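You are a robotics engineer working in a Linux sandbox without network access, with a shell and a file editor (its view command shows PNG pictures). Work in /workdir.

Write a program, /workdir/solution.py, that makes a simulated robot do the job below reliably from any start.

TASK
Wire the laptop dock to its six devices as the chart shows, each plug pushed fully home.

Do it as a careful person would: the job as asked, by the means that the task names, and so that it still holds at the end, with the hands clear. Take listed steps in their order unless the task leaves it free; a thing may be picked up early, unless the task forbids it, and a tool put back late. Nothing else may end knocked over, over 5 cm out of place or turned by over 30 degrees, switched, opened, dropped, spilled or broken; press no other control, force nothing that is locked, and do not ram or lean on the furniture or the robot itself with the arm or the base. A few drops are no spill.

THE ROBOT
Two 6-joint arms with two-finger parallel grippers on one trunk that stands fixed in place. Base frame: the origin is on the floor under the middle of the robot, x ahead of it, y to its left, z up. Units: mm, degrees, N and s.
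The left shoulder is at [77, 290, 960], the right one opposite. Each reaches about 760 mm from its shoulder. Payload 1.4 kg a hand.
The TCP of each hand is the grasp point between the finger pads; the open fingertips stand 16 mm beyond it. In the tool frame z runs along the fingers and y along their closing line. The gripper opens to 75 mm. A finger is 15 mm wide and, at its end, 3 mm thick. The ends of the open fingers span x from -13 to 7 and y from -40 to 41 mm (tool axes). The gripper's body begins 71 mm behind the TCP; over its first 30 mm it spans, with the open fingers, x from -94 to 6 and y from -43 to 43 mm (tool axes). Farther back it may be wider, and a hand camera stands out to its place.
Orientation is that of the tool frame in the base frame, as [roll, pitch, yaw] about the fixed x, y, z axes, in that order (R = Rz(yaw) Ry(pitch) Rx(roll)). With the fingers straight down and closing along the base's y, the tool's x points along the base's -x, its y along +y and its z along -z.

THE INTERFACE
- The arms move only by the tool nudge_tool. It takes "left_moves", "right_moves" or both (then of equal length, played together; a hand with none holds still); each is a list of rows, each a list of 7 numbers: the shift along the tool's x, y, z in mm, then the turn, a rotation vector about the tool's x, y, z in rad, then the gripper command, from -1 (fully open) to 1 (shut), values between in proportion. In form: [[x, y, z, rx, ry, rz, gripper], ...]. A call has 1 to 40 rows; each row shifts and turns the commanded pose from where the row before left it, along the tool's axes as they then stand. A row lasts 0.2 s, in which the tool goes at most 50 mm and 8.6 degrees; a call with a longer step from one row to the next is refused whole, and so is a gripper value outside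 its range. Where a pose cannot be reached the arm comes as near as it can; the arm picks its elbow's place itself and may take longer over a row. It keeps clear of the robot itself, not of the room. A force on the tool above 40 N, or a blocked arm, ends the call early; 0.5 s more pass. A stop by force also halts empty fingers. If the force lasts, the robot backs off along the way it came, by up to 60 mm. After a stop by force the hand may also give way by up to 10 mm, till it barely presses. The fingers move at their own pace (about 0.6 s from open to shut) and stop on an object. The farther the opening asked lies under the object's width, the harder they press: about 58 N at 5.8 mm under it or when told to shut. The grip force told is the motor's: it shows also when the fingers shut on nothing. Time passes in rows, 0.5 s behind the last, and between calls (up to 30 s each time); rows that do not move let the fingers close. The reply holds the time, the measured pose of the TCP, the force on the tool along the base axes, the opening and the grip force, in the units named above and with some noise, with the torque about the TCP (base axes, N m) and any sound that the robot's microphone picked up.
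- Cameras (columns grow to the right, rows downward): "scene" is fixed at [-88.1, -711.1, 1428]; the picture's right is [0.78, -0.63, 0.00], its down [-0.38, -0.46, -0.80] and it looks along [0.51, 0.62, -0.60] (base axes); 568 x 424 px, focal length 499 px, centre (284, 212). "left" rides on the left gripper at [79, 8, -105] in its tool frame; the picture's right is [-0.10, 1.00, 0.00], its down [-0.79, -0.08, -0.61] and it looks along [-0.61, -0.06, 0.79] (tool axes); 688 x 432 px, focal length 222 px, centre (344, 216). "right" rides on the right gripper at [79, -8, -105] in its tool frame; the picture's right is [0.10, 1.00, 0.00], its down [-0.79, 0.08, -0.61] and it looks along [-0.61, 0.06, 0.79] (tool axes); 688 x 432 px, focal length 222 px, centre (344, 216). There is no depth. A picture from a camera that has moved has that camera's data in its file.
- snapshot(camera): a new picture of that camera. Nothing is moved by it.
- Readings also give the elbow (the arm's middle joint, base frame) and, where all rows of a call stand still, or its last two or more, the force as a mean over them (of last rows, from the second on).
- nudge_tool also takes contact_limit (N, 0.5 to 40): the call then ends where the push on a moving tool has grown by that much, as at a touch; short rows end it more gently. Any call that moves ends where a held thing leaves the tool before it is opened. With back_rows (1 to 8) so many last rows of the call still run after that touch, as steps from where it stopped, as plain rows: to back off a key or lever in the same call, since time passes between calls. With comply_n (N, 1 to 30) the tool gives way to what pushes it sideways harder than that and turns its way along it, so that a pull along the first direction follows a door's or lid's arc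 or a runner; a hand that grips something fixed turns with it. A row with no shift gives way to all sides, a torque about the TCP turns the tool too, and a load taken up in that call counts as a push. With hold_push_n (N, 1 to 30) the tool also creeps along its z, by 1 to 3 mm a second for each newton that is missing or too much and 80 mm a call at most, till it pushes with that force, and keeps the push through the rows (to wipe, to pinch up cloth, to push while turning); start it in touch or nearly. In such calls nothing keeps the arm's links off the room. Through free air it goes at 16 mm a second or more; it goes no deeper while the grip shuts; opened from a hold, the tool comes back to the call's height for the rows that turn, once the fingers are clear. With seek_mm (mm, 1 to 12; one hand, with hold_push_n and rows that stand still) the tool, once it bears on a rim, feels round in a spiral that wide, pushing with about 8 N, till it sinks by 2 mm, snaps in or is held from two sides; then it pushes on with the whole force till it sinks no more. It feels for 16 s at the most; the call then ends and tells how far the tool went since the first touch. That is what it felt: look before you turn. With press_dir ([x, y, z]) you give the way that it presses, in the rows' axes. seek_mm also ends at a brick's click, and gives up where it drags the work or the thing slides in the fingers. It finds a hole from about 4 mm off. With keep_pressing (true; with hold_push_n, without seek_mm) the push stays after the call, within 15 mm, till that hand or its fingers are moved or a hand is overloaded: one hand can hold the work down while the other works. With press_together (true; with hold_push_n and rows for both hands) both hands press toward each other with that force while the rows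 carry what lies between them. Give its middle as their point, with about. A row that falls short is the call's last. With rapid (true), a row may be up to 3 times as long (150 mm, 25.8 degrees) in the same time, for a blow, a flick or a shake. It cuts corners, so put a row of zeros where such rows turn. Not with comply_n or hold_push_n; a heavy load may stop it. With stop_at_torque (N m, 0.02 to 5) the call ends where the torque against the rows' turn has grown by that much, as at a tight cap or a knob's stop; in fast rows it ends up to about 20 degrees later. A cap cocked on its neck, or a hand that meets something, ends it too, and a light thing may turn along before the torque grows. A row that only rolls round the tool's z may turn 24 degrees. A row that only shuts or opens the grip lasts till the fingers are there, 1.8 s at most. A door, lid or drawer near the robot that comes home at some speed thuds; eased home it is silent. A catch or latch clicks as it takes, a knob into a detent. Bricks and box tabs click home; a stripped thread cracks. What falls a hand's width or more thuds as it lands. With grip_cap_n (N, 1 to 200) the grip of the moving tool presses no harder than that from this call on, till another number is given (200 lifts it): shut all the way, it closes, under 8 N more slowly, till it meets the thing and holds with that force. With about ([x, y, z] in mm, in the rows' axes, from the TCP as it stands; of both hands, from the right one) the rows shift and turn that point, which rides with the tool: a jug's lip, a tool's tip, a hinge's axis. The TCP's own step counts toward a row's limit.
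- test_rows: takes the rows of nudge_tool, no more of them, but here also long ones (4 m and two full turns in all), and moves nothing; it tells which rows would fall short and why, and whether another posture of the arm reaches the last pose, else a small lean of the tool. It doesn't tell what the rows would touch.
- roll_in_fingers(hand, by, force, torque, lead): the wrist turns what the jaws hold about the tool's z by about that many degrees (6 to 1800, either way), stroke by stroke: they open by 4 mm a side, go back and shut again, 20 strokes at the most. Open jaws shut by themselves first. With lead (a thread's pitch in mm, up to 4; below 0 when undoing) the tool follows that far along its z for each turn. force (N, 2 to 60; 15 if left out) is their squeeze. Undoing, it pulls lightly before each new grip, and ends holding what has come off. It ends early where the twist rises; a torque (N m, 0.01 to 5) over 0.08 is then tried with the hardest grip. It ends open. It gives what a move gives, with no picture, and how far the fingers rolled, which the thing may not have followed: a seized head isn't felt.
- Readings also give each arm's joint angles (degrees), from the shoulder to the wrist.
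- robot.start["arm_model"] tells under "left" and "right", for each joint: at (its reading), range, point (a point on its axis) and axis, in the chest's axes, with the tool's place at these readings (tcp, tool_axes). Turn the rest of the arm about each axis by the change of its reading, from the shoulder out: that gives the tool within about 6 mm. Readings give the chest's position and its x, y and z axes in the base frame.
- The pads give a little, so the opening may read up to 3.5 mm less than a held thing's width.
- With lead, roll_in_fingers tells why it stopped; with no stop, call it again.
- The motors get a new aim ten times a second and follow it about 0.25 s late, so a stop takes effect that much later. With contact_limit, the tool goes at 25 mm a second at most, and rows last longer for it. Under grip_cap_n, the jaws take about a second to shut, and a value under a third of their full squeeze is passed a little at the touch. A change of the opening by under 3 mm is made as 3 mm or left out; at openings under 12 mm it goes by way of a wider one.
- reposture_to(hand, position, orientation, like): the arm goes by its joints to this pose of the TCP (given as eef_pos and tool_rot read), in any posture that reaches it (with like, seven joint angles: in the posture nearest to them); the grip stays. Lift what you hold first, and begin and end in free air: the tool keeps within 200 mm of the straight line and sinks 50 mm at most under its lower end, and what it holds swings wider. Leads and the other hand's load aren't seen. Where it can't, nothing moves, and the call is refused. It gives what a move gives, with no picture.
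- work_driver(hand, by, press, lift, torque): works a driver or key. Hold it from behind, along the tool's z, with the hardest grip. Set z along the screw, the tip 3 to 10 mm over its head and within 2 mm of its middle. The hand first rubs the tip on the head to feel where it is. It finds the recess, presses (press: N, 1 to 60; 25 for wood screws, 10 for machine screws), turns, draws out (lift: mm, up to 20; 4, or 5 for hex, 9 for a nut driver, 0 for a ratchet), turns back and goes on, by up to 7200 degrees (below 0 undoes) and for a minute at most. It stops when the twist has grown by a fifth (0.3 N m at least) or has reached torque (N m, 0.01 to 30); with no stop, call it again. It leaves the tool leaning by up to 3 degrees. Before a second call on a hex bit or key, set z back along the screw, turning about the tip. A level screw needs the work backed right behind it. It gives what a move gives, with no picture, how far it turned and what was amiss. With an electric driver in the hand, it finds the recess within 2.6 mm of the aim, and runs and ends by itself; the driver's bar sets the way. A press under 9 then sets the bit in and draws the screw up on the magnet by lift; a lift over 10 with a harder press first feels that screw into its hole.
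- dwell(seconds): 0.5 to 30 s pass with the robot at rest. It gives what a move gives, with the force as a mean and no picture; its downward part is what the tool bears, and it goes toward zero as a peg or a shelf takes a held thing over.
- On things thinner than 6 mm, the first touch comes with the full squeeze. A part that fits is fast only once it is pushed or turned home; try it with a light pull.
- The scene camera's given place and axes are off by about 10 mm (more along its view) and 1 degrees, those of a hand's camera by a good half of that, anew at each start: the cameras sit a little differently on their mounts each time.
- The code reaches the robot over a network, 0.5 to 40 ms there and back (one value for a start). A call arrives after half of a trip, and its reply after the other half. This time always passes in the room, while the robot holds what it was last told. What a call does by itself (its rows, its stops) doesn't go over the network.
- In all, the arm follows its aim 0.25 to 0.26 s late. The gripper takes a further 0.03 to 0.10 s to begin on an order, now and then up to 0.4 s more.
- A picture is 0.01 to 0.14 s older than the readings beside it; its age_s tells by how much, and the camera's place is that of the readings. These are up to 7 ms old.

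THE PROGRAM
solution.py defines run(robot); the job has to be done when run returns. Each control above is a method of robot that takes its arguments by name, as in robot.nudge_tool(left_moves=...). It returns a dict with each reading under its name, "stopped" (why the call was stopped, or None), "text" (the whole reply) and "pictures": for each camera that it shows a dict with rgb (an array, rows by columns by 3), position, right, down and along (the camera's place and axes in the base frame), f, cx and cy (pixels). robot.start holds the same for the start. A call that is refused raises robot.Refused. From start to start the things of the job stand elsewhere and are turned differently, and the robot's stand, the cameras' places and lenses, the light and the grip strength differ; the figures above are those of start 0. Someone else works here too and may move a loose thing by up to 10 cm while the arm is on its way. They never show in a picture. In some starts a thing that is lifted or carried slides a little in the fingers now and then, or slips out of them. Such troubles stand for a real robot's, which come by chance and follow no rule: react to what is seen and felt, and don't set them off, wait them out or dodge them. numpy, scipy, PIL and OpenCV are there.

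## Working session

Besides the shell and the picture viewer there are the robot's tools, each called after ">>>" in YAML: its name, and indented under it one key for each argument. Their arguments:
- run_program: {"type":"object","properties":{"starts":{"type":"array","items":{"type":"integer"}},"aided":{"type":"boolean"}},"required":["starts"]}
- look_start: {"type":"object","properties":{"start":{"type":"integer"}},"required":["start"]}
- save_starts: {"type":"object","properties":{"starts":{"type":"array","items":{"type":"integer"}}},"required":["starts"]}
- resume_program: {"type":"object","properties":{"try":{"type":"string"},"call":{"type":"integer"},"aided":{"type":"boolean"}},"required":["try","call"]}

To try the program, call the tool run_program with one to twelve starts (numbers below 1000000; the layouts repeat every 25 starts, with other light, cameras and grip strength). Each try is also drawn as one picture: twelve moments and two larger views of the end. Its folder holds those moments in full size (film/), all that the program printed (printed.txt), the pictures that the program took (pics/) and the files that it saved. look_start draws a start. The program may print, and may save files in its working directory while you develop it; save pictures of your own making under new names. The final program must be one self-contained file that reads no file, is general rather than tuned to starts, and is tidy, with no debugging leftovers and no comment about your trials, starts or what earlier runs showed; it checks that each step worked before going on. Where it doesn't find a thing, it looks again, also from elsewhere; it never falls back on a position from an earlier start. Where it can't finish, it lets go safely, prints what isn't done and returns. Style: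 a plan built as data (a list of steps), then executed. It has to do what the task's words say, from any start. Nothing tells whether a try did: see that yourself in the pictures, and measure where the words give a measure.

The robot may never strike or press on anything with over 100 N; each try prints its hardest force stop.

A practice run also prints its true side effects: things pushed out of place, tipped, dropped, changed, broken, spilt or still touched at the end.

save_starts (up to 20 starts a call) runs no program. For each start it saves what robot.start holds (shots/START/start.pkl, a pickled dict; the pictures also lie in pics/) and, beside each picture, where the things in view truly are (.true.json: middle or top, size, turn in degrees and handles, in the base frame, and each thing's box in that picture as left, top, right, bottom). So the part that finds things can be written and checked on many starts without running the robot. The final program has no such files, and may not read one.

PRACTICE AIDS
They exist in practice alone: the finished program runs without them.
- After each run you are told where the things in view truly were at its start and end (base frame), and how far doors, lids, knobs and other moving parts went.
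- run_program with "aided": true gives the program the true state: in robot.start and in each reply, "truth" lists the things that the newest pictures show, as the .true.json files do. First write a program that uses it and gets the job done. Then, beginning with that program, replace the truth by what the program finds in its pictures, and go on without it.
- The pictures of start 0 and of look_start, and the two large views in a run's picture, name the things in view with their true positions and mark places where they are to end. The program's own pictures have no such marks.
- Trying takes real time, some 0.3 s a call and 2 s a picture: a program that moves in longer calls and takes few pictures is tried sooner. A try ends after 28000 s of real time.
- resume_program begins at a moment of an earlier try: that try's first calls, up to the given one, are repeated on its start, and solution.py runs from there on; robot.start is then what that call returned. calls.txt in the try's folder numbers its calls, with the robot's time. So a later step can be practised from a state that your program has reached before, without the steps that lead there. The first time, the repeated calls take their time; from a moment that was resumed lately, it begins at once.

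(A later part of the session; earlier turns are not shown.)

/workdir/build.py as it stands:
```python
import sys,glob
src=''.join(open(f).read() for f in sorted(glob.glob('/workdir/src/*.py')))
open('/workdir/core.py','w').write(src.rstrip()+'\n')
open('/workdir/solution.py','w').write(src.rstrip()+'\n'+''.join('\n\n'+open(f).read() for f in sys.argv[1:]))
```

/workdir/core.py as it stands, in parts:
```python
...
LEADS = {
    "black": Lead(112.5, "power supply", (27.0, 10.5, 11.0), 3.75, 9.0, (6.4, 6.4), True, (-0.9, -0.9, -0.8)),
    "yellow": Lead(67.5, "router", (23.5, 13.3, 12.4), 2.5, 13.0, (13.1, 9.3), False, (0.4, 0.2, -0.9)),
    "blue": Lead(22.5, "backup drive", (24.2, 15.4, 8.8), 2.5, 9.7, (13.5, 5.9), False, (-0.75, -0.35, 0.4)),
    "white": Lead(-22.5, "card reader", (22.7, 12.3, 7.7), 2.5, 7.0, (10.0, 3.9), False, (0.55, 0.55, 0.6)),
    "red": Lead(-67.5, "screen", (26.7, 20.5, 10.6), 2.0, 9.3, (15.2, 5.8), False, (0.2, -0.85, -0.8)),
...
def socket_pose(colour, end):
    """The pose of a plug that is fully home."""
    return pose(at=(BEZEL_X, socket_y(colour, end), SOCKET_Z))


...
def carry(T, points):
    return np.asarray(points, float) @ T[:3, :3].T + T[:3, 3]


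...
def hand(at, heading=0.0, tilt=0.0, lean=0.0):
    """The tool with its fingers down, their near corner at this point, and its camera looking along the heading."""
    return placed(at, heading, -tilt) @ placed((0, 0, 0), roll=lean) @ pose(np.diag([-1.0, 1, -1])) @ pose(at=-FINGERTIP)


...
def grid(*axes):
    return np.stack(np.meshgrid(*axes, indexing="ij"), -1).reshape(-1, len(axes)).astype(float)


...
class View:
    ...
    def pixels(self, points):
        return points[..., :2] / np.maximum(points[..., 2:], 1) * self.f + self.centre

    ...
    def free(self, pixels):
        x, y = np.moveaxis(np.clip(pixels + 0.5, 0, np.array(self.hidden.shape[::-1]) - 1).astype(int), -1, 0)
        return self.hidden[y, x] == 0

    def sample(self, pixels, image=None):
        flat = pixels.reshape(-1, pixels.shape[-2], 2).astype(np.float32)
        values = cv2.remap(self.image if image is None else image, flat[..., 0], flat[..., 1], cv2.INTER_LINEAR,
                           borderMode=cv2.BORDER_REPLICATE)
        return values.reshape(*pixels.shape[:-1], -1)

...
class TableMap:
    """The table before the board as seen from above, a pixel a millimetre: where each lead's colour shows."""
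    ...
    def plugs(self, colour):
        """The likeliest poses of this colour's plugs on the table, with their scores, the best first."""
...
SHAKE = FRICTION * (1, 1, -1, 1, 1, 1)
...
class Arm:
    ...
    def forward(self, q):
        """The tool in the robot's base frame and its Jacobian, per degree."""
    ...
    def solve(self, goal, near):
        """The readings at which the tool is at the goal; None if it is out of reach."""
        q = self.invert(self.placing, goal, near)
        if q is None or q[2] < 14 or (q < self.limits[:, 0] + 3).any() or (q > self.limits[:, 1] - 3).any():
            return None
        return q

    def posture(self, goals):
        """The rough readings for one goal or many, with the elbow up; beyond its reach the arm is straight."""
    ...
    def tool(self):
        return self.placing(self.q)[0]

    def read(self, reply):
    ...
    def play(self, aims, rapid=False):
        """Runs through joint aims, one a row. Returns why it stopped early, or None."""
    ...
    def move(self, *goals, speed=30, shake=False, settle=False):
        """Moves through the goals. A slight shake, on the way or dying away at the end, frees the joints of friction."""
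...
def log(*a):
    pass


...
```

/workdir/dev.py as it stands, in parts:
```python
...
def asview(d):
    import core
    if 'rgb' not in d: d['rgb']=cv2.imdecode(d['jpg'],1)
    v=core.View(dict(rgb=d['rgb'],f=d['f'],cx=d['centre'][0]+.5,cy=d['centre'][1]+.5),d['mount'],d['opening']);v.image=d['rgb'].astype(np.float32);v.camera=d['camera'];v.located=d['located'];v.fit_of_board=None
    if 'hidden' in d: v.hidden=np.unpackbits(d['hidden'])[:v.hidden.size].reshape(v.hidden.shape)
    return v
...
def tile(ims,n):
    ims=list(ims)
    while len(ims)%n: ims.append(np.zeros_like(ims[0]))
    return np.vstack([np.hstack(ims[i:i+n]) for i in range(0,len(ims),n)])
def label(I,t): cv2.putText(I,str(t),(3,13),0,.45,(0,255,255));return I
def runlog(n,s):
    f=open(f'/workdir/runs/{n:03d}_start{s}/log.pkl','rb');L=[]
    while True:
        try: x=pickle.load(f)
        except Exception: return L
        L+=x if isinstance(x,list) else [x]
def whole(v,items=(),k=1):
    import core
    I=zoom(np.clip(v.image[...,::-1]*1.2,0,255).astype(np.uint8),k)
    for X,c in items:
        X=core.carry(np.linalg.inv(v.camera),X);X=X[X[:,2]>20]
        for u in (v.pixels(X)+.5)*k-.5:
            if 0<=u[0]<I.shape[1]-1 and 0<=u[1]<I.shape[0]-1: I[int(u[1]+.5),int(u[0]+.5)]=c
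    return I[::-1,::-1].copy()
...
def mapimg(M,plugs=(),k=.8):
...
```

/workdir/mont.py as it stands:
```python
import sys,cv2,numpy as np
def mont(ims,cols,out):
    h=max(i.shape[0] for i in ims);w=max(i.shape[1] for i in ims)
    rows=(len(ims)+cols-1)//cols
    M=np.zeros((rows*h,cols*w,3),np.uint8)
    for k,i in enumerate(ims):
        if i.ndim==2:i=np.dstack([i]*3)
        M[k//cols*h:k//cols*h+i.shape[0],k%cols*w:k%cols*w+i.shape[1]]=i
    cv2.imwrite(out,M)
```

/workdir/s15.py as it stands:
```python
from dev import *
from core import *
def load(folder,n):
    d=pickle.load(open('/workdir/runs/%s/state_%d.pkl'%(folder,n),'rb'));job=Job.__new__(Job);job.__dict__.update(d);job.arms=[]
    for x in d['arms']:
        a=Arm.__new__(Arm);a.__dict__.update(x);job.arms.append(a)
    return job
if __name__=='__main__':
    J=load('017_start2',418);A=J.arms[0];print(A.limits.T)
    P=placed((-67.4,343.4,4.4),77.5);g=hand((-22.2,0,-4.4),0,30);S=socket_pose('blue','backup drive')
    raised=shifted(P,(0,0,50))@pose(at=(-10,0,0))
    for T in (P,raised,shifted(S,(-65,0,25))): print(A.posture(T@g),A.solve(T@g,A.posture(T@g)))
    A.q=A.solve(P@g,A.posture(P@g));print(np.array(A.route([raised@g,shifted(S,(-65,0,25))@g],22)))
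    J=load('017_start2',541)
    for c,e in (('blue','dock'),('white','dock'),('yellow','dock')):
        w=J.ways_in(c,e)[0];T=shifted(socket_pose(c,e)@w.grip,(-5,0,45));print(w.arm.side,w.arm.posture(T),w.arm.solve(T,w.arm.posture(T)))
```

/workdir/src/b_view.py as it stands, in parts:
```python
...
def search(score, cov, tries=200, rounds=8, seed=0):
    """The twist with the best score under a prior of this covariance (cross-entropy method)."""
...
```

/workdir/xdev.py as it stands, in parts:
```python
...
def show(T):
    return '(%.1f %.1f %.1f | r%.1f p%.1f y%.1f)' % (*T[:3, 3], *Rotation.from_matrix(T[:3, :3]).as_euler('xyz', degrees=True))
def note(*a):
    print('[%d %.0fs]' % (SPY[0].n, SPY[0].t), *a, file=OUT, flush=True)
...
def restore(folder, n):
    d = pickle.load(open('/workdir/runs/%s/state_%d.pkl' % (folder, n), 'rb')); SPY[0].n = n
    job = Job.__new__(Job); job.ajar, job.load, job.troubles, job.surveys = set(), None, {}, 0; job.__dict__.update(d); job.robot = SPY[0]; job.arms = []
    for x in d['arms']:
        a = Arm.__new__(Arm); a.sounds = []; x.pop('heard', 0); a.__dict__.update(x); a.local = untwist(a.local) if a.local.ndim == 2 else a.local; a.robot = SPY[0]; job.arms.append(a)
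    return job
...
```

```bash
cd /workdir; f(){ awk -v a=$2 -v b=$3 -F'[][ ]' '$2>=a && $2<=b' runs/019_start$1/log.txt | sed -E 's/board [0-9.\/]+ \[[^]]*\]//; s/  +/ /g' | cut -c1-170; }; f 9 270 306 | grep -v offer; echo; f 0 395 422 | grep -v offer;  echo; f 14 146 168
```

```text
[271 440s] hand red (-13.2 -259.8 40.7 | r1.0 p-2.7 y1.5) share 1.00/31 d [ 0.4 -0.8 1.7 0.2 -0.6 -0. ] open 19.8 TRUE [ -33.7 -259.7 41. ] y1.0 t92
[275 449s] lean 13 [ -8.6 -267.4 29.3 0.1 0.4 0.7] [ 0.9 -0.6 -1.8]
[276 451s] lean 0 [ -16.4 -265.2 27.5 0.3 1.1 0.3] [ 2.3 -0.2 -1.1]
[277 451s] hand red (-16.9 -265.1 26.9 | r0.5 p2.6 y0.2) share 0.80/25 d [ 0. 0.6 -0.6 0.2 1.4 -0.1] open 19.8 TRUE [ -37. -265.5 28. ] y0.0 t88
[277 451s] missed [ 0.4 0.3 -0.3] [ 0. 0.6 -0.6]
[279 456s] lean 13 [ -6.4 -268.9 31.4 -0.2 -0.2 0.4] [-0.9 0.2 -1.8]
[280 458s] lean 0 [ -11.8 -267.9 31. 0.2 0.6 0.1] [ 2. -0.5 -2. ]
[281 458s] hand red (-11.4 -267.6 30.6 | r-0.1 p1.1 y0.3) share 0.90/26 d [ 0.1 -0.2 -0.3 -0.3 0.4 0.1] open 19.8 TRUE [ -32.1 -267.8 31. ] y0.0 t88
[281 458s] missed [-0.4 0.1 0.7] [ 0.1 -0.2 -0.3]
[284 464s] lean 13 [ -6.2 -268.4 29.7 -0.1 -0.2 0.5] [ 0.1 -1. -1.3]
[285 466s] lean 0 [ -13.6 -266.4 29.2 0.2 0.9 0.3] [ 2.2 0.2 -1.4]
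[286 466s] hand red (-13.9 -266.5 29.7 | r-0.1 p0.2 y0.4) share 0.82/23 d [-0.2 0.3 0.6 -0.3 -0.6 0.1] open 19.8 TRUE [ -34.1 -266.7 30. ] y0.0 t91
[286 466s] missed [ 1.4 -0.3 -0.5] [-0.2 0.3 0.6]
[289 473s] lean 13 [ -8.8 -267.4 28. 0.1 0.4 0.7] [ 0.1 -1.2 -0.4]
[290 474s] lean 0 [ -16.3 -264.7 26.6 0.3 1.1 0.4] [ 1.9 0.2 -1.4]
[291 474s] hand red (-16.4 -264.6 26.4 | r0.6 p1.0 y0.3) share 1.00/27 d [-0.1 0.1 -0.2 0.3 -0.1 -0.1] open 19.8 TRUE [ -37. -264.5 27. ] y0.0 t90
[291 474s] missed [ 0. 0.5 -1.7] [-0.1 0.1 -0.2]
[293 480s] lean 13 [ -5.6 -269.1 32.3 -0.1 -0.5 0.6] [-1.1 0.9 -1.9]
[294 482s] lean 0 [ -6.5 -269. 32.1 -0.1 -0.4 0.2] [ 5.6 -1. -4.5]
[295 484s] lean 22 [ -4.7 -268.4 33.1 -0.2 -0.7 0.3] [-0.8 -0.9 -1.4]
[296 486s] ! ['stops so far: 9', 'stopped in row 8 (right hand): the arm was blocked; the commanded pose is now the measured one']
[297 487s] lean 29 [ -4.6 -268.9 34.7 -0.3 -0.4 0.2] [-0.5 -0.2 -0.8]
[298 489s] ! ['stops so far: 10', 'stopped in row 7 (right hand): the arm was blocked; the commanded pose is now the measured one']
[299 490s] lean 33 [ -3.8 -269.1 41. -0.4 -0.6 0.4] [-1.9 -0.5 2.2]
[300 492s] ! ['stops so far: 11, the hardest at 106 N', 'stopped in row 7 (right hand): the force on the tool passed its limit at 106 N (the readings are from after the s
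[301 494s] lean 36 [ 60. -269.3 89.9 -0.7 -15.9 0.7] [-0.2 0. 1.1]
[302 495s] ! ['stops so far: 12, the hardest at 106 N', 'stopped in row 5 (right hand): the force on the tool passed its limit at 42 N (the readings are from after the st
[303 496s] lean 36 [ 37. -264.4 100.5 1.9 2. -1.3] [-2.3 -0.5 0.1]
[304 497s] lean 0.50 [ 39.4 -258.3 103.1 0.8 -0.4 1.6] [ 2.6 -0. -0.1]

[398 663s] sight red (-127.7 58.8 4.2 | r-0.2 p1.2 y-56.1) share 1.00/85 d [ 0.3 -0.2 -0.1 -0.2 0.5 -0.9] open 34.0 TRUE [-137. 73.7 5. ] y-56.0 t90
[399 666s] down [0.9 5.3 1.6] [1. 0.8 0.3]
[400 666s] sight red (-127.5 58.9 4.1 | r-0.2 p0.7 y-56.0) share 0.79/64 d [-0. 0.1 -0.1 -0. -0.5 0.1] open 34.0 TRUE [-137. 73.7 5. ] y-56.0 t90
[401 666s] shut -0.80
[404 674s] hand red (-21.9 -256.7 34.0 | r1.8 p-1.9 y1.6) share 0.78/21 d [ 0. -0.2 -0.1 0.2 -0.1 -0.1] open 19.7 TRUE [ -37.3 -250.7 35. ] y1.0 t92
[411 692s] lean 13 [ -14. -267. 37.9 -0.1 -4. 0.8] [ 3.1 -0.7 -0.5]
[412 694s] lean 22 [ -9.2 -265.4 46.2 -0.4 -2.7 0.6] [-0.5 -0.8 -0.4]
[413 696s] ! ['stops so far: 5', 'stopped in row 8 (right hand): the arm was blocked; the commanded pose is now the measured one']
[414 698s] lean 29 [ -5.7 -265.5 52.1 -0.7 -3.3 0.8] [-1.4 -0.2 0.7]
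[415 700s] lean 33 [ 3.5 -262.8 69.3 0.2 -2.2 1.7] [ 1.5 0.5 -0.9]
[416 702s] ! ['stops so far: 6', 'stopped in row 8 (right hand): the arm was blocked; the commanded pose is now the measured one']
[417 704s] lean 36 [ 48.8 -262.7 108.3 -0.2 -11.5 1.4] [-0.7 0.5 -0.5]
[418 705s] ! ['stops so far: 7', 'stopped in row 7 (right hand): the arm was blocked; the commanded pose is now the measured one']
[419 707s] lean 36 [ 49.6 -262.8 125. 0.7 -1.6 1. ] [-2.9 -0.5 0.9]
[420 707s] lean 0.50 [ 47.6 -262. 129.2 0.5 -0.7 1.5] [-4.8 0.5 -0.9]
[421 709s] ! ['heard: thud', 'stops so far: 7']

[146 250s] down [ 0.1 -3.9 2.8] [-1.1 0.6 1. ]
[147 250s] sight yellow (-100.0 -18.2 6.3 | r0.5 p1.9 y55.7) share 0.83/58 d [-0.2 -0.3 -0.1 -0.1 0.8 0.5] open 26.0 TRUE [-106.9 -25.8 6. ] y56.0 t90
[148 251s] shut -0.30
[151 258s] hand yellow (-26.7 265.5 31.3 | r-1.0 p-0.4 y-0.6) share 1.00/16 d [ 0.4 0.6 0.3 -0. 0.3 0. ] open 13.0 TRUE [-30.2 260.2 31. ] y3.0 t91
[152 262s] offer [0. 0.] [-2.7 -4.4 -3.5] [6. 0. 0.]
[153 264s] offer [0. 0.] [-8.7 -2.5 -7.3] [1.3 2.5 2.5]
[154 267s] offer [0. 0.] [-12.4 0.5 -2.8] [-4.7 5. 5. ]
[155 269s] offer [0. 0.] [-18.3 1. -2.7] [-8.4 4.5 7.5]
[156 272s] offer [0. 0.] [-23.9 -0. -0.8] [-14.3 3.5 10. ]
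[157 274s] lean 13 [-20.8 270.2 33.2 -0.4 -3.4 -0.3] [ 0.4 0.4 -0.6]
[158 276s] lean 22 [-15.4 270.1 37.2 -0.2 -1.7 -0.1] [-0.1 0.5 -0.2]
[159 278s] ! ['stops so far: 2', 'stopped in row 8 (left hand): the arm was blocked; the commanded pose is now the measured one']
[160 280s] lean 29 [-14.9 271.4 40.3 0.2 -1.7 -0.1] [-3.6 0.5 0.7]
[161 282s] ! ['stops so far: 3', 'stopped in row 7 (left hand): the arm was blocked; the commanded pose is now the measured one']
[162 283s] lean 33 [-14.4 271.5 47.7 0.2 -1.6 -0.3] [-2.8 -0.7 2.1]
[163 285s] ! ['stops so far: 4', 'stopped in row 7 (left hand): the arm was blocked; the commanded pose is now the measured one']
[164 286s] lean 36 [ -1.2 271. 59.3 0.1 -4.1 -0.3] [-0.2 -0.3 1.6]
[165 289s] lean 36 [ 2.2 270. 57.4 -0. -1. -0.9] [-2.7 0.7 2.8]
[166 290s] lean 0.50 [ 2.1 269.8 57.3 -0. -0.9 -0.9] [-0.9 0.3 2.3]
```

```bash
cd /workdir; cat s11.py | head -30; ls runs/019_start6 runs/019_start6/film | head -40; ls shots | wc -l
```

```text
from dev import *
from core import *
import re,sys
run,st=int(sys.argv[1]),int(sys.argv[2]);L=runlog(run,st);steps=[]
for l in open('runs/%03d_start%d/log.txt'%(run,st)):
    m=re.match(r'\[(\d+) \d+s\] === STEP (\w+)',l)
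    if m: steps.append((int(m[1]),m[2]))
S={}
for d in L:
    if d['tag']=='survey': S.setdefault(d['n'],[]).append(d)
ims=[]
for n,ds in S.items():
    if len(ds)>1: continue
    c=[c for k,c in steps if k<=n][-1];M=TableMap([asview(d) for d in ds]);P=M.plugs(c)[:4]
    print(n,c,'cam y %.0f'%ds[0]['camera'][1,3],' '.join('%.2f(%.0f,%.0f)'%(s,*p[:2,3]) for s,p in P))
    if n in map(int,sys.argv[3:]): ims.append(mapimg(M,[(c,p,'%.2f'%s) for s,p in P]))
if ims: cv2.imwrite('v/a.png',np.vstack(ims))
runs/019_start6:
calls.txt
film
film.png
log.pkl
log.txt
pics
printed.txt
solution.py
state_114.pkl
state_199.pkl
state_23.pkl
state_294.pkl
state_297.pkl
state_338.pkl
state_391.pkl
state_404.pkl
state_447.pkl
state_45.pkl
state_515.pkl
state_561.pkl
state_601.pkl
state_66.pkl
state_661.pkl
state_711.pkl
state_88.pkl

runs/019_start6/film:
00_0s.png
01_46s.png
02_85s.png
03_138s.png
04_220s.png
05_313s.png
06_487s.png
07_636s.png
08_787s.png
09_972s.png
10_1139s.png
11_1376s.png
25
```

```bash
cd /workdir; cat > u2.py <<'E'
from dev import *
from core import *
import sys
# first survey maps of runs
run=int(sys.argv[1]);ims=[]
for st in sys.argv[2:]:
    st,n=(map(int,st.split(':')) if ':' in st else (int(st),None))
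    L=[d for d in runlog(run,st) if d['tag']=='survey'];n=n or L[0]['n']
    M=TableMap([asview(d) for d in L if d['n']==n])
    ims.append(label(mapimg(M,[(c,p,'%.2f'%s) for c in LEADS for s,p in M.plugs(c)[:3] if s>0.55],1),'%d:%d'%(st,n)))
cv2.imwrite('v/a.png',np.vstack(ims))
E
python3 u2.py 19 5 6 12 14
```

```text
(no output)
```

View /workdir/v/a.png

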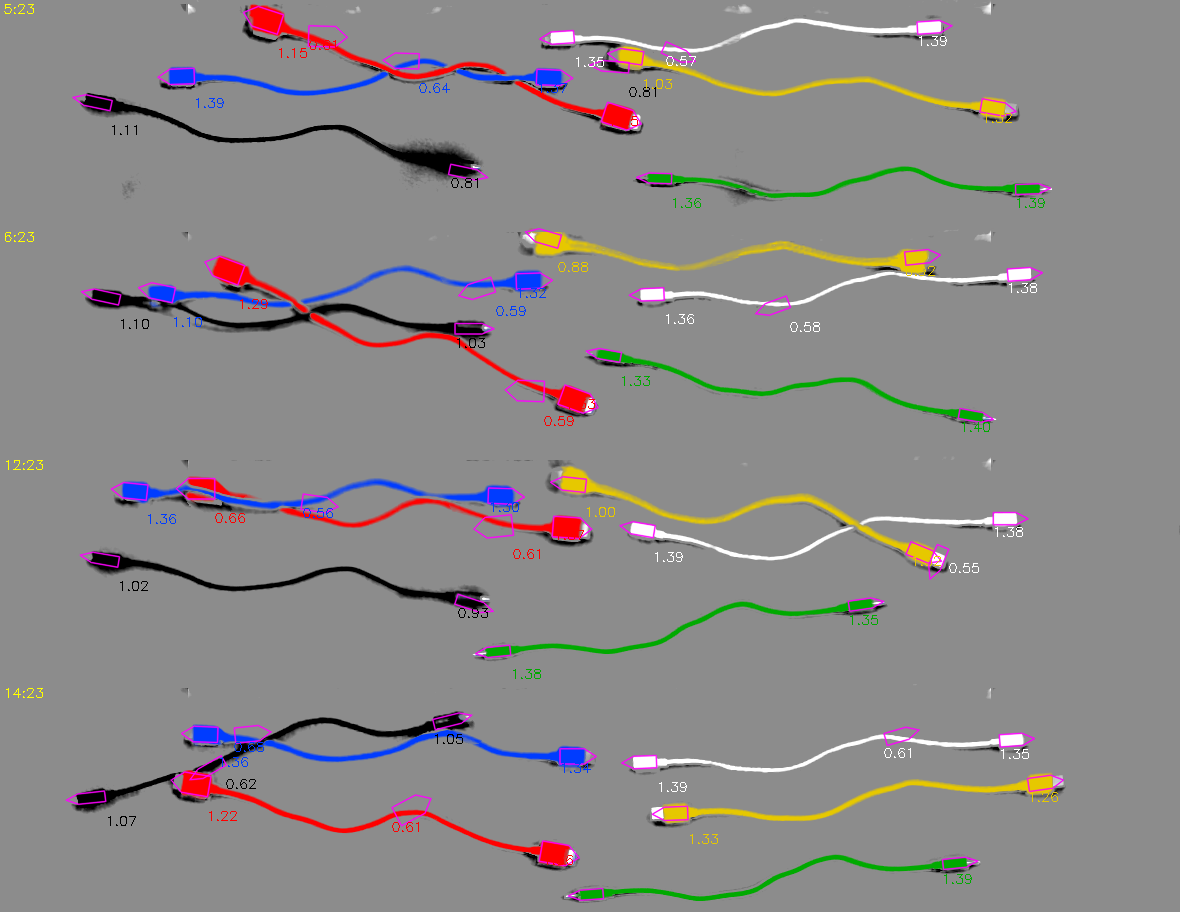

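```bash
cd /workdir; cat > u3.py <<'E'
from dev import *
from core import *
import sys
# whole hand pictures: run start n1,n2.. (first logged picture at or after n); centre part, half size
L=runlog(int(sys.argv[1]),int(sys.argv[2]));ims=[]
k=float(sys.argv[4]) if len(sys.argv)>4 else .6
for n in map(int,sys.argv[3].split(',')):
    d=next(d for d in L if d['n']>=n);v=asview(d)
    ims.append(label(cv2.resize(whole(v),None,fx=k,fy=k,interpolation=cv2.INTER_AREA),'%d %s %s'%(d['n'],d['tag'],d['side'])))
cv2.imwrite('v/a.png',tile(ims,3 if k<.7 else 2))
E
grep -E "^\[(11[0-9]|12[0-9]|13[0-9]|15[0-9]|16[0-9]|17[0-5]) " runs/019_start5/log.txt | grep -E "sight|hand|gap|survey|connect" | cut -c1-60 | tr '\n' ';'; python3 u3.py 19 5 113,115,119,123,134,157 0.62
```

```text
[111 184s] gap green (-0.3 -112.9 29.5 | r0.0 p-0.0 y0.4) sh;[113 186s] survey ['0.93'];[113 186s] connect yellow router (-56.1 -34.8 6.2 | r0.0 p0.;[115 190s] sight yellow (-57.9 -32.3 6.6 | r0.3 p0.5 y82.8) ;[117 192s] sight yellow (-58.2 -33.7 6.6 | r0.2 p1.3 y83.2) ;[119 194s] sight yellow (-58.0 -33.6 6.3 | r0.1 p2.0 y82.4) ;[123 203s] hand yellow (-22.8 265.2 21.2 | r-1.5 p0.7 y0.0) ;[135 223s] gap yellow (-5.2 272.0 29.5 | r-0.4 p0.1 y-0.5) s;[138 230s] gap yellow (-5.3 271.9 29.6 | r0.1 p0.1 y-0.5) sh;[150 249s]    ! ['stops so far: 5, the hardest at 40 N', 'st;[155 254s] gap yellow (-1.5 271.7 29.6 | r0.1 p0.0 y0.9) sha;[158 258s] survey ['0.90'];[175 278s] survey ['0.88', '0.87', '0.92', '0.92', '0.88', ';[175 278s] connect yellow dock (-121.8 -48.3 6.2 | r0.0 p0.0;
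```

View /workdir/v/a.png

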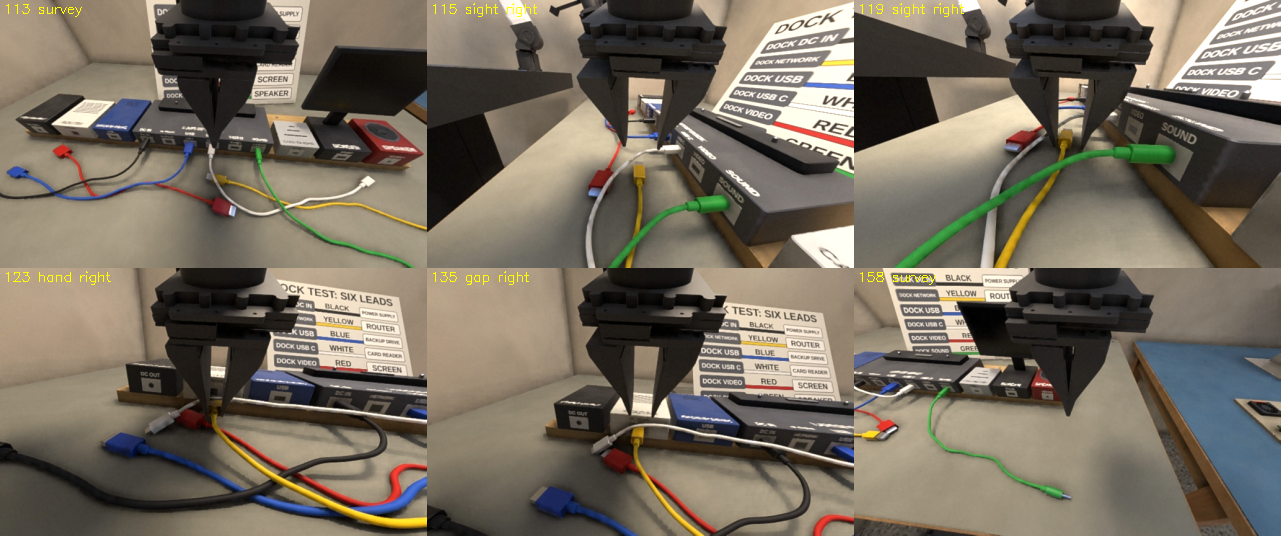

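```bash
cd /workdir; cat > u4.py <<'E'
from dev import *
from core import *
import sys,re
# the quick-look pictures at the start of steps, cropped to the table
run,st=int(sys.argv[1]),int(sys.argv[2]);L=[d for d in runlog(run,st) if d['tag']=='survey'];ims=[]
for n in map(int,sys.argv[3].split(',')):
    d=next(d for d in L if d['n']>=n);v=asview(d)
    X=grid(np.arange(40,-250,-1.5),np.arange(480,-480,-1.5),[5]);P=carry(inv(v.camera),X).reshape(194,640,3)
    I=v.sample(v.pixels(P))*(v.free(v.pixels(P))&(P[...,2]>20))[...,None]
    ims.append(label(np.clip(I[...,::-1]*1.2,0,255).astype(np.uint8).copy(),'%d:%d'%(st,d['n'])))
cv2.imwrite(sys.argv[4] if len(sys.argv)>4 else 'v/a.png',tile(ims,2))
E
python3 u4.py 19 14 121,169,307,328 v/b.png; python3 u4.py 19 3 143,179,204,228 v/c.png; python3 -c "
import cv2,numpy as np
cv2.imwrite('v/a.png',np.vstack([cv2.imread('v/b.png'),cv2.imread('v/c.png')]))"
```

```text
(no output)
```

View /workdir/v/a.png

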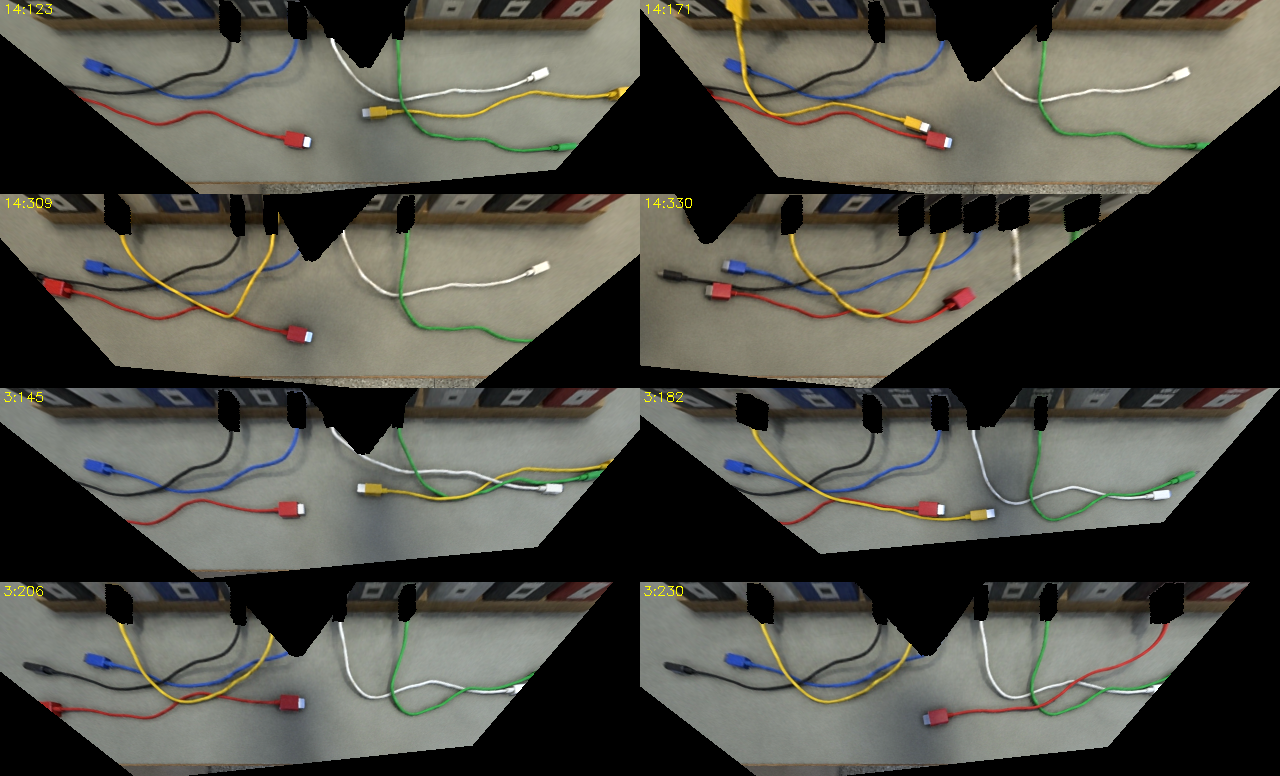

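```bash
cd /workdir; f(){ awk -v a=$2 -v b=$3 -F'[][ ]' '$2>=a && $2<=b' runs/019_start$1/log.txt | sed -E 's/board [0-9.\/]+ \[[^]]*\]//; s/  +/ /g' | cut -c1-200; }; f 13 114 142; f 7 150 160; python3 u3.py 19 13 118,121,135 0.62; ls runs/019_start13/film; sed -n '124,146p' runs/019_start13/calls.txt | cut -c1-100
```

```text
[114 188s] gap black (0.2 112.8 29.5 | r-0.0 p-0.0 y-0.2) share 0.54/37 d [ 0.5 0.3 -0. -0. -0. -0.2] open 18.8 TRUE [-10.3 112.8 31. ] y0.0 t88
[114 188s] === STEP yellow router
[117 194s] survey ['0.89']
[117 194s] connect yellow router (-33.5 -102.9 6.2 | r0.0 p0.0 y98.0) None
[117 194s] aside right (-18.2 0.0 -6.2 | r0.0 p-5.0 y0.0) (-60.0 -66.9 6.2 | r0.0 p0.0 y30.0)
[119 199s] sight yellow (-30.2 -102.5 6.2 | r-0.0 p0.1 y88.9) share 0.57/24 d [-0.1 -3.3 -0. -0. 0.1 -9.1] open 33.0 TRUE [ -46.8 -104.3 6. ] y89.0 t90
[124 209s] sight yellow (-30.1 -102.6 6.3 | r-0.0 p0.2 y89.0) share 0.69/31 d [-0.1 -0.2 0.1 -0. 0. 0.1] open 25.7 TRUE [ -46.8 -104.3 6. ] y89.0 t90
[125 212s] down [ 2.8 2.6 31.8] [-6.5 1.7 26.5]
[131 222s] sight yellow (-30.6 -103.5 6.3 | r-0.1 p0.1 y89.2) share 0.85/39 d [-0.9 0.5 -0. -0.1 -0.1 0.2] open 19.1 TRUE [ -46.8 -104.3 6. ] y89.0 t90
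[132 225s] ! ['stops so far: 1', 'stopped in row 11 (right hand): the arm was blocked (hand on something outside); the commanded pose is now the measured one']
[133 226s] stuck stopped in row 11 (right hand): the arm was blocked (hand on something outside); the commanded pose is now the measured one
[133 226s] === STEP yellow router
[136 232s] survey ['0.90']
[136 232s] connect yellow router (-30.9 -117.2 6.2 | r0.0 p0.0 y92.0) None
[140 239s] ! ['stops so far: 2, the hardest at 43 N', 'stopped in row 4 (right hand): the force on the tool passed its limit at 43 N (the readings are from after the stop); the commanded pose is now t
[141 241s] stuck stopped in row 4 (right hand): the force on the tool passed its limit at 43 N (the readings are from after the stop); the commanded pose is now the measured one
[141 241s] === STEP yellow dock
[152 254s] sight yellow (-71.2 18.0 6.7 | r0.9 p0.7 y49.5) share 0.89/62 d [-1. 0.2 0.2 0.5 0.4 -0.4] open 26.0 TRUE [-74.5 7.9 6. ] y50.0 t85
[153 256s] down [ 0.7 -2. 1.7] [-4.2 5.6 1.4]
[154 256s] sight yellow (-71.1 17.8 6.3 | r0.6 p1.1 y49.2) share 0.94/66 d [-0.1 -0.3 -0.4 -0.2 0.4 -0.3] open 26.0 TRUE [-74.5 7.9 6. ] y50.0 t85
[155 257s] shut -0.60
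[156 259s] ! ['stops so far: 1', 'stopped in row 5 (left hand): the held thing left the tool; the commanded pose is now the measured one']
[157 260s] stuck stopped in row 5 (left hand): the held thing left the tool; the commanded pose is now the measured one
[158 261s] end
00_0s.png
01_17s.png
02_39s.png
03_59s.png
04_76s.png
05_96s.png
06_124s.png
07_149s.png
08_179s.png
09_212s.png
10_251s.png
11_289s.png
124 208.6 s snapshot
125 211.9 s nudge_tool
126 213.3 s nudge_tool
127 215.6 s nudge_tool
128 217.7 s nudge_tool
129 219.8 s nudge_tool
130 222.0 s nudge_tool
131 222.0 s snapshot
132 225.1 s nudge_tool
133 226.4 s dwell
134 227.6 s nudge_tool
135 231.5 s nudge_tool
136 231.5 s snapshot
137 233.4 s nudge_tool
138 237.6 s nudge_tool
139 237.6 s snapshot
140 239.3 s nudge_tool
141 240.6 s dwell
142 241.5 s nudge_tool
143 243.7 s nudge_tool
144 245.0 s dwell
145 246.0 s nudge_tool
146 247.3 s nudge_tool
```

View /workdir/v/a.png

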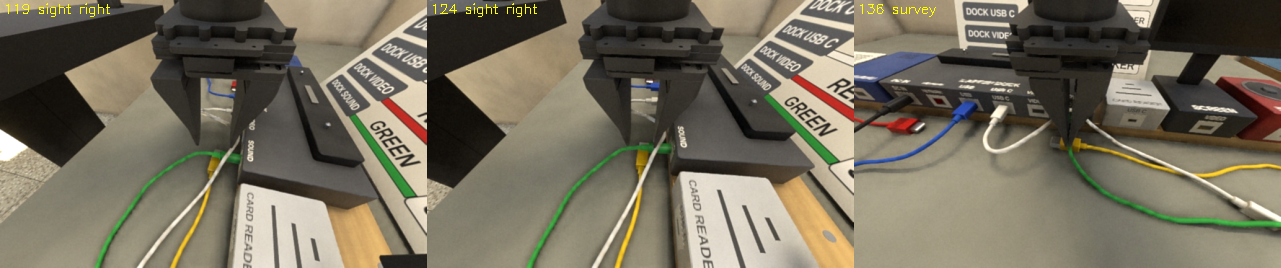

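```bash
cd /workdir; cat > u1.py <<'E'
from s15 import *
import glob,re
for st in (13,1,9):
  for n in sorted(int(re.search(r'_(\d+).pkl',f)[1]) for f in glob.glob('runs/019_start%d/state_*'%st))[3:11]:
    J=load('019_start%d'%st,n);print(st,n,[A.bias.round(1) for A in J.arms],J.arms[1].tool[:3,3].round(0), (J.arms[1].aim-J.arms[1].q).round(1))
E
python3 u1.py
```

```text
13 91 [array([-0.1,  0. , -0.2,  0. , -0.1, -0. ]), array([-0.1,  0.1,  0.1, -0.5, -0. , -0.1])] [ -30. -115.   94.] [ 0.2 -1.  -0.3  0.2  0.3  0.3]
13 114 [array([-0.2, -0.1, -0.2,  0.1, -0. , -0.2]), array([-0.1,  0.1,  0.1, -0.5, -0. , -0.1])] [-227. -411.  235.] [-0.2  0.  -0.4  0.2 -0.2 -0.3]
13 133 [array([-0.2, -0.1, -0.2,  0.1, -0. , -0.2]), array([-1.1,  7.9,  3.4, -8.8, -0.6, -1.4])] [ -38. -120.   49.] [0. 0. 0. 0. 0. 0.]
13 141 [array([-0.2, -0.1, -0.2,  0.1, -0. , -0.2]), array([-1.1,  7.9,  3.4, -8.8, -0.6, -1.4])] [ -38. -118.   34.] [0. 0. 0. 0. 0. 0.]
13 144 [array([-0.2, -0.1, -0.2,  0.1, -0. , -0.2]), array([-1.1,  7.9,  3.4, -8.8, -0.6, -1.4])] [ -39. -121.   34.] [0. 0. 0. 0. 0. 0.]
13 147 [array([-0.2, -0.1, -0.2,  0.1, -0. , -0.2]), array([-1.1,  7.9,  3.4, -8.8, -0.6, -1.4])] [ -41. -120.   34.] [0. 0. 0. 0. 0. 0.]
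13 150 [array([-0.2, -0.1, -0.2,  0.1, -0. , -0.2]), array([-1.1,  7.9,  3.4, -8.8, -0.6, -1.4])] [ -43. -120.   36.] [0. 0. 0. 0. 0. 0.]
13 153 [array([-0.2, -0.1, -0.2,  0.1, -0. , -0.2]), array([-1.1,  7.9,  3.4, -8.8, -0.6, -1.4])] [ -43. -122.   35.] [0. 0. 0. 0. 0. 0.]
1 116 [array([ 0. ,  0.1, -0.3,  0. ,  0. ,  0.2]), array([-0. , -0. , -0. , -0.1,  0. ,  0. ])] [-26. -23.  95.] [ 0.  -1.3 -0.1  0.2  0.1 -0. ]
1 144 [array([ 0. ,  0.1, -0.3,  0. ,  0. ,  0.2]), array([-0.1, -0.1, -0.1, -0.2, -0. ,  0. ])] [ -16. -111.  101.] [ 0.1 -0.7 -0.9  2.6  0.1  0.2]
1 184 [array([ 0.3, -0.6,  0.2,  0.1, -0.1,  0.1]), array([ 0.1, -0.2, -0.1,  1.9, -0.4, -0.4])] [-231. -307.  229.] [-0.1  2.  -3.4  3.3  0.2 -1.3]
1 211 [array([ 0.3, -0.4,  0.2,  0. ,  0. ,  0.3]), array([ 0.1, -0.2, -0.1,  1.9, -0.4, -0.4])] [-230. -308.  231.] [ 0.3  1.8 -2.8  2.8  0.5 -0.8]
1 267 [array([ 0.4, -0.4,  0.1,  0.1, -0.1,  0.3]), array([ 0.2, -0.4, -0.3,  1.9, -0.2, -0.7])] [ -32. -269.   96.] [ 0.  -0.1 -1.7  3.  -0.  -0. ]
1 305 [array([ 0.4, -0.4,  0.1,  0.1, -0.1,  0.3]), array([-0. , -0.2, -0.6,  2.2, -0.7,  0.6])] [-36. -68.  96.] [ 0.  -0.3 -1.8  3.  -0.4  0.9]
1 327 [array([ 0.5, -0.6,  0.3,  0. , -0.3,  0.3]), array([-0. , -0.2, -0.6,  2.2, -0.7,  0.6])] [-230. -310.  233.] [ 0.5  1.8 -3.   2.9  0.5  0.5]
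1 354 [array([ 0.5, -0.6,  0.3,  0. , -0.3,  0.3]), array([-0.1,  0. , -0.6,  2.2,  0.1,  0.4])] [ -27. -185.  104.] [-0.  -0.  -1.6  3.   0.1  0.3]
9 124 [array([0., 0., 0., 0., 0., 0.]), array([ 0.2, -0.5,  0.3,  1.5, -1.4,  0.2])] [-27. -22.  99.] [ 0.3 -0.8 -1.   2.5 -1.1  0.6]
9 147 [array([ 0.2, -0.5,  0.2, -0.1, -0.4, -0. ]), array([ 0.2, -0.5,  0.3,  1.5, -1.4,  0.2])] [-187. -304.  232.] [ 0.   2.7 -3.2  2.9  0.  -0.9]
9 172 [array([ 0.2, -0.6,  0.4, -0.1, -0.4,  0. ]), array([ 0.2, -0.5,  0.3,  1.5, -1.4,  0.2])] [-186. -303.  234.] [-0.3  2.6 -2.8  2.5 -0.2 -1.5]
9 214 [array([ 0.2, -0.7,  0.7, -0.4, -0.4, -0. ]), array([ 0.2, -0.5,  0.3,  1.5, -1.5, -0.4])] [-185. -304.  232.] [-0.6  2.3 -3.   3.1 -0.6 -1.7]
9 239 [array([ 0.4, -0.5,  0.2,  1.4, -1.7,  1. ]), array([ 0.2, -0.5,  0.3,  1.5, -1.5, -0.4])] [-184. -305.  232.] [-0.7  2.2 -2.9  3.3 -1.2 -2. ]
9 307 [array([ 0.6, -1. ,  0.3,  1.3, -2.2,  0.4]), array([ 0.3, -1.2,  0.3,  1.9, -1.6, -0.6])] [   4. -255.  173.] [ 0.  -0.6 -0.9  2.3 -0.   0.1]
9 334 [array([ 0.6, -1. ,  0.3,  1.3, -2.2,  0.4]), array([ 0.2, -1. ,  0.3,  1.5,  0. ,  0.6])] [ -34. -267.  102.] [ 0.  -0.2 -1.3  2.6 -0.1  0.3]
9 345 [array([ 0.6, -1. ,  0.3,  1.3, -2.2,  0.4]), array([ 0.2, -1. ,  0.3,  1.5,  0. ,  0.6])] [-183. -313.  237.] [ 0.5  1.2 -1.5  2.7  0.3  1.1]
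```

```bash
cd /workdir; cat > e14.py <<'E'
def experiment(robot):
    job = restore('019_start1', 327); arm = job.arms[1]
    def rep(t): note(t, 'aim-q', (arm.aim - arm.q).round(2), 'tool', show(arm.tool))
    arm.bias[:] = 0
    rep('start')
    arm.play([arm.aim + SHAKE * s * (-1) ** i for i, s in enumerate(np.linspace(1.9, .7, 7))] + [arm.aim]); rep('settled')
    def repost(q):
        T = arm.forward(q)[0]
        r = robot.reposture_to(hand=arm.side, position=[float(x) for x in T[:3, 3]], orientation=[float(x) for x in Rotation.from_matrix(T[:3, :3]).as_euler('xyz', degrees=True)], like=[float(x) for x in np.insert(q, 2, 0)])
        note([l for l in r['text'].split('\n') if not l.startswith(('left', 'chest'))]); arm.read(r); arm.aim = q.copy()
    repost(arm.q.copy()); rep('repost')
    arm.play([arm.aim + SHAKE * s * (-1) ** i for i, s in enumerate(np.linspace(1.9, .7, 7))] + [arm.aim]); rep('settled')
    for y in (-300, -50, -400):
        arm.move(hand((-100, y, 60), 0, 30), speed=40); rep('moved')
        arm.play([arm.aim + SHAKE * s * (-1) ** i for i, s in enumerate(np.linspace(1.9, .7, 7))] + [arm.aim]); rep('settled')
    g = hand((-150, -100, 120), 60, 30); repost(arm.solve(g, arm.posture(g))); rep('repost far')
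    arm.play([arm.aim + SHAKE * s * (-1) ** i for i, s in enumerate(np.linspace(1.9, .7, 7))] + [arm.aim]); rep('settled')
E
python3 build.py xdev.py e14.py
cat > u5.py <<'E'
import re,glob,numpy as np,sys
from core import *
rows=[]
for f in sorted(glob.glob('runs/%s_start*/log.txt'%sys.argv[1])):
    seq=[]
    for l in open(f):
        if '=== STEP' in l: c,e=l.split('STEP ')[1].strip().split(' ',1);seq=[]
        m=re.match(r'\[(\d+) \d+s\] lean (\S+) \[([^\]]*)\]',l)
        if m:
            v=np.array(m[3].split(),float)[:3]-socket_pose(c,e)[:3,3];F=float(m[2])
            if F==13: seq=[(F,v)]
            elif F>13: seq.append((F,v))
        if '] gap' in l and len(seq)>1:
            g=re.search(r'share (\S+)/.*? d \[\s*(\S+)',l);ok=float(g[1])>.45 and float(g[2])>-6
            V=np.array([v for F,v in seq]);rows.append((ok,f[9:16],c,V));seq=[]
good=[r for r in rows if r[0] and len(r[3])]
D=np.array([[*abs(V[:,1:]).max(0),*abs(V[:,1:]-V[0,1:]).max(0)] for _,_,_,V in good]);print(len(D),np.percentile(D,[50,90,97,100],axis=0).round(1))
for ok,s,c,V in rows:
    if not ok or abs(V[:,2]-V[0,2]).max()>2 or abs(V[:,2]).max()>3: print(ok,s,c,'x',V[:,0].round(1),'z',V[:,2].round(1))
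E
python3 u5.py 019
```

```text
107 [[1.  1.2 0.5 0.5]
 [1.9 3.1 1.5 1.9]
 [2.4 4.2 2.  2.6]
 [4.1 4.8 2.2 3.2]]
False start0/ yellow x [-10.5 -11.  -11.3 -12.  -12.1 -11.7] z [-0.7 -3.5 -1.4  3.1  7.6 12.4]
False start0/ red x [-13.7  -8.9  -5.4   3.8  49.1  49.9] z [ 8.4 16.7 22.6 39.8 78.8 95.5]
True start0/ white x [-4.9 -1.1] z [2.2 3.4]
False start0/ yellow x [-10.6 -10.4 -10.1  -9.   -0.5  -0.2] z [2.4 2.6 2.8 3.4 6.8 7.7]
True start1/ white x [-5.5 -3.3 -0.6] z [1.6 2.5 4.2]
True start11 blue x [-6.5 -1.4] z [0.5 2.9]
True start14 black x [-6.8 -5.7 -0.8] z [-0.4  0.   2.6]
True start14 white x [-5.6 -2.6] z [2.8 3.7]
False start14 yellow x [-20.5 -15.1 -14.6 -14.1  -0.9   2.5] z [ 3.7  7.7 10.8 18.2 29.8 27.9]
True start14 yellow x [-8.7 -7.7 -7.5 -7.3 -5.8 -5.6] z [1.6 2.1 2.5 3.1 3.7 3.6]
True start14 blue x [-6.  -3.  -0.7] z [-0.7  0.8  2. ]
True start14 white x [-5.6 -3.  -1.6] z [2.9 4.3 4.8]
True start3/ white x [-5.4 -1.7] z [1.3 3.2]
True start3/ white x [-3.1 -0.4] z [2.3 3.1]
False start3/ green x [-8.5 -8.4 -8.6 -9.1 -9.6 -8.8] z [-1.1 -1.4 -1.  -1.1 -0.6 -0.5]
True start6/ green x [-6.5 -4.1 -4.2 -4.1  1.3] z [2.7 2.3 2.1 2.4 3.1]
True start6/ black x [-6.7 -1.9] z [1.7 4.3]
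True start6/ yellow x [-6.1 -4.7 -4.6 -3.4 -3.  -2.3] z [2.9 3.5 3.2 3.4 3.7 4.2]
True start9/ green x [-9.8 -7.3 -7.1 -7.1 -6.5 -4.9] z [2.6 3.8 3.7 3.7 3.9 3.5]
True start9/ yellow x [-9.5 -8.3 -6.4 -2. ] z [-0.2 -0.2  0.1  2.4]
False start9/ red x [-5.3 -4.4 -4.3 -3.5 60.3 37.3] z [ 2.8  3.6  5.2 11.5 60.4 71. ]
True start9/ red x [-8.  -5.4 -2.1] z [1.5 2.8 4.7]
False start9/ white x [-1.  -1.3 -1.  -0.9  1.  14.4] z [ 1.6  1.5  6.2 10.6 16.9 25.2]
True start9/ black x [-3.  -1.7  2.5] z [0.9 1.4 3. ]
True start9/ blue x [-7.7 -5.1 -2.2] z [1.8 2.1 3.2]
False start9/ white x [0.4 0.3 0.2 1.2 0.8 1.4] z [ 3.3  3.7  6.8  9.9 14.4 17.8]
```

>>> resume_program:
  try: "019_start1"
  call: 327
  aided: true

```text
start 1: the program ran to its end; ended at 554 s after 11 calls; force stops 0; side effects: none; picture: runs/020_start1/film.png
truly, at the start (base frame, mm): black lead middle [439.0, 255.0, 743.0]; black plug middle [380.0, 431.0, 745.0], turned 18.0 degrees; black plug middle [497.0, 78.0, 745.0], turned -162.0 degrees; yellow lead middle [379.0, -366.0, 743.0]; yellow plug middle [379.0, -177.0, 746.0], turned 0.0 degrees; yellow plug middle [379.0, -556.0, 746.0], turned -180.0 degrees; blue lead middle [431.0, 110.0, 743.0]; blue plug middle [431.0, 297.0, 745.0], turned 0.0 degrees; blue plug middle [430.0, -77.0, 744.0], turned 180.0 degrees; white lead middle [420.0, -338.0, 743.0]; white plug middle [419.0, -151.0, 744.0], turned 0.0 degrees; white plug middle [421.0, -525.0, 744.0], turned -180.0 degrees; red lead middle [329.0, 136.0, 743.0]; red plug middle [348.0, 321.0, 745.0], turned -6.0 degrees; red plug middle [310.0, -49.0, 745.0], turned 174.0 degrees; green lead middle [334.0, -335.0, 743.0]
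truly, at the end (base frame, mm): black lead middle [408.0, 166.0, 751.0]; black plug middle [496.0, 32.0, 771.0], turned -91.0 degrees; yellow lead middle [409.0, 94.0, 755.0]; yellow plug middle [499.0, 192.0, 771.0], turned -90.0 degrees; yellow plug middle [499.0, -13.0, 771.0], turned -90.0 degrees; blue lead middle [402.0, 37.0, 756.0]; blue plug middle [497.0, 105.0, 772.0], turned -90.0 degrees; blue plug middle [496.0, -58.0, 770.0], turned -91.0 degrees; white lead middle [412.0, -228.0, 749.0]; white plug middle [497.0, -103.0, 771.0], turned -89.0 degrees; white plug middle [411.0, -411.0, 744.0], turned -172.0 degrees; red lead middle [406.0, -241.0, 758.0]; red plug middle [496.0, -148.0, 771.0], turned -89.0 degrees; red plug middle [496.0, -350.0, 771.0], turned -91.0 degrees; green lead middle [378.0, -294.0, 749.0]; green plug middle [499.0, -193.0, 771.0], turned -90.0 degrees
```

```bash
cd /workdir; cut -c1-520 runs/020_start1/log.txt
```

```text
[327 0s] start aim-q [ 0.5  1.8 -3.   2.9  0.5  0.5] tool (-230.1 -309.6 233.1 | r179.0 p20.7 y179.4)
[328 536s] settled aim-q [ 0.6  1.6 -2.5  2.6  1.   1. ] tool (-228.4 -309.2 234.9 | r178.7 p21.0 y179.9)
[329 536s] ['time: 536.2', 'right_eef_pos: [277.1, -385.5, 971.1]', 'right_tool_rot: [176.8, 20.1, -179.9]', 'right_ft_force: [-0.6, 0.2, 0.2]', 'right_wrist_torque: [0.0, 0.01, 0.0]', 'right_gripper_width: 28.9', 'right_grip_force: 0.1', 'right_joint angles: [-25.2, -15.7, 0.0, 119.7, 59.0, 78.7, -24.2]', 'right_elbow: [14.0, -278.1, 1214.0]', 'stops so far: 2']
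[329 536s] repost aim-q [0. 0. 0. 0. 0. 0.] tool (-228.4 -309.2 234.9 | r178.7 p21.0 y179.9)
[330 538s] settled aim-q [ 0.1 -0.1  0.   0.   0.1  0.1] tool (-228.3 -309.5 234.8 | r178.7 p21.0 y179.8)
[331 540s] moved aim-q [-0.1  0.7 -0.9 -0.7 -0.1 -0. ] tool (-108.1 -298.0 74.4 | r-180.0 p29.2 y179.9)
[332 542s] settled aim-q [-0.  -0.1 -0.1 -0.1 -0.2 -0. ] tool (-102.6 -300.3 74.1 | r-179.7 p29.7 y179.9)
[333 544s] moved aim-q [ 0.1  0.9 -0.9  0.6  0.5  0.1] tool (-105.1 -49.4 76.8 | r179.7 p30.1 y179.9)
[334 546s] settled aim-q [ 0.1 -0.1 -0.1 -0.1  0.1 -0.1] tool (-104.4 -50.0 73.2 | r-179.6 p29.5 y180.0)
[335 548s] moved aim-q [-0.4  0.7 -0.1 -0.  -0.7 -0.7] tool (-102.6 -399.6 77.9 | r-179.9 p29.9 y179.7)
[336 551s] settled aim-q [-0.3 -0.2  0.2 -0.1 -0.2 -0.2] tool (-103.1 -399.5 73.3 | r179.6 p29.5 y179.9)
[337 552s] ['time: 551.9', 'right_eef_pos: [358.3, -183.4, 871.1]', 'right_tool_rot: [178.1, 30.3, -120.6]', 'right_ft_force: [2.9, 0.1, -0.2]', 'right_wrist_torque: [0.03, -0.03, -0.02]', 'right_gripper_width: 28.9', 'right_grip_force: 0.0', 'right_joint angles: [14.8, 4.3, 0.0, 127.3, 27.2, 67.8, -40.9]', 'right_elbow: [98.1, -289.9, 1223.1]', 'stops so far: 2']
[337 552s] repost far aim-q [ 0.3 -0.7  0.2  1.2  0.  -0.4] tool (-146.7 -103.2 134.9 | r-179.7 p30.5 y-120.5)
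[338 554s] settled aim-q [ 0.2 -0.1 -0.  -0.2  0.1 -0.1] tool (-152.7 -104.2 135.5 | r179.7 p29.8 y-120.4)
[338 554s] end
```

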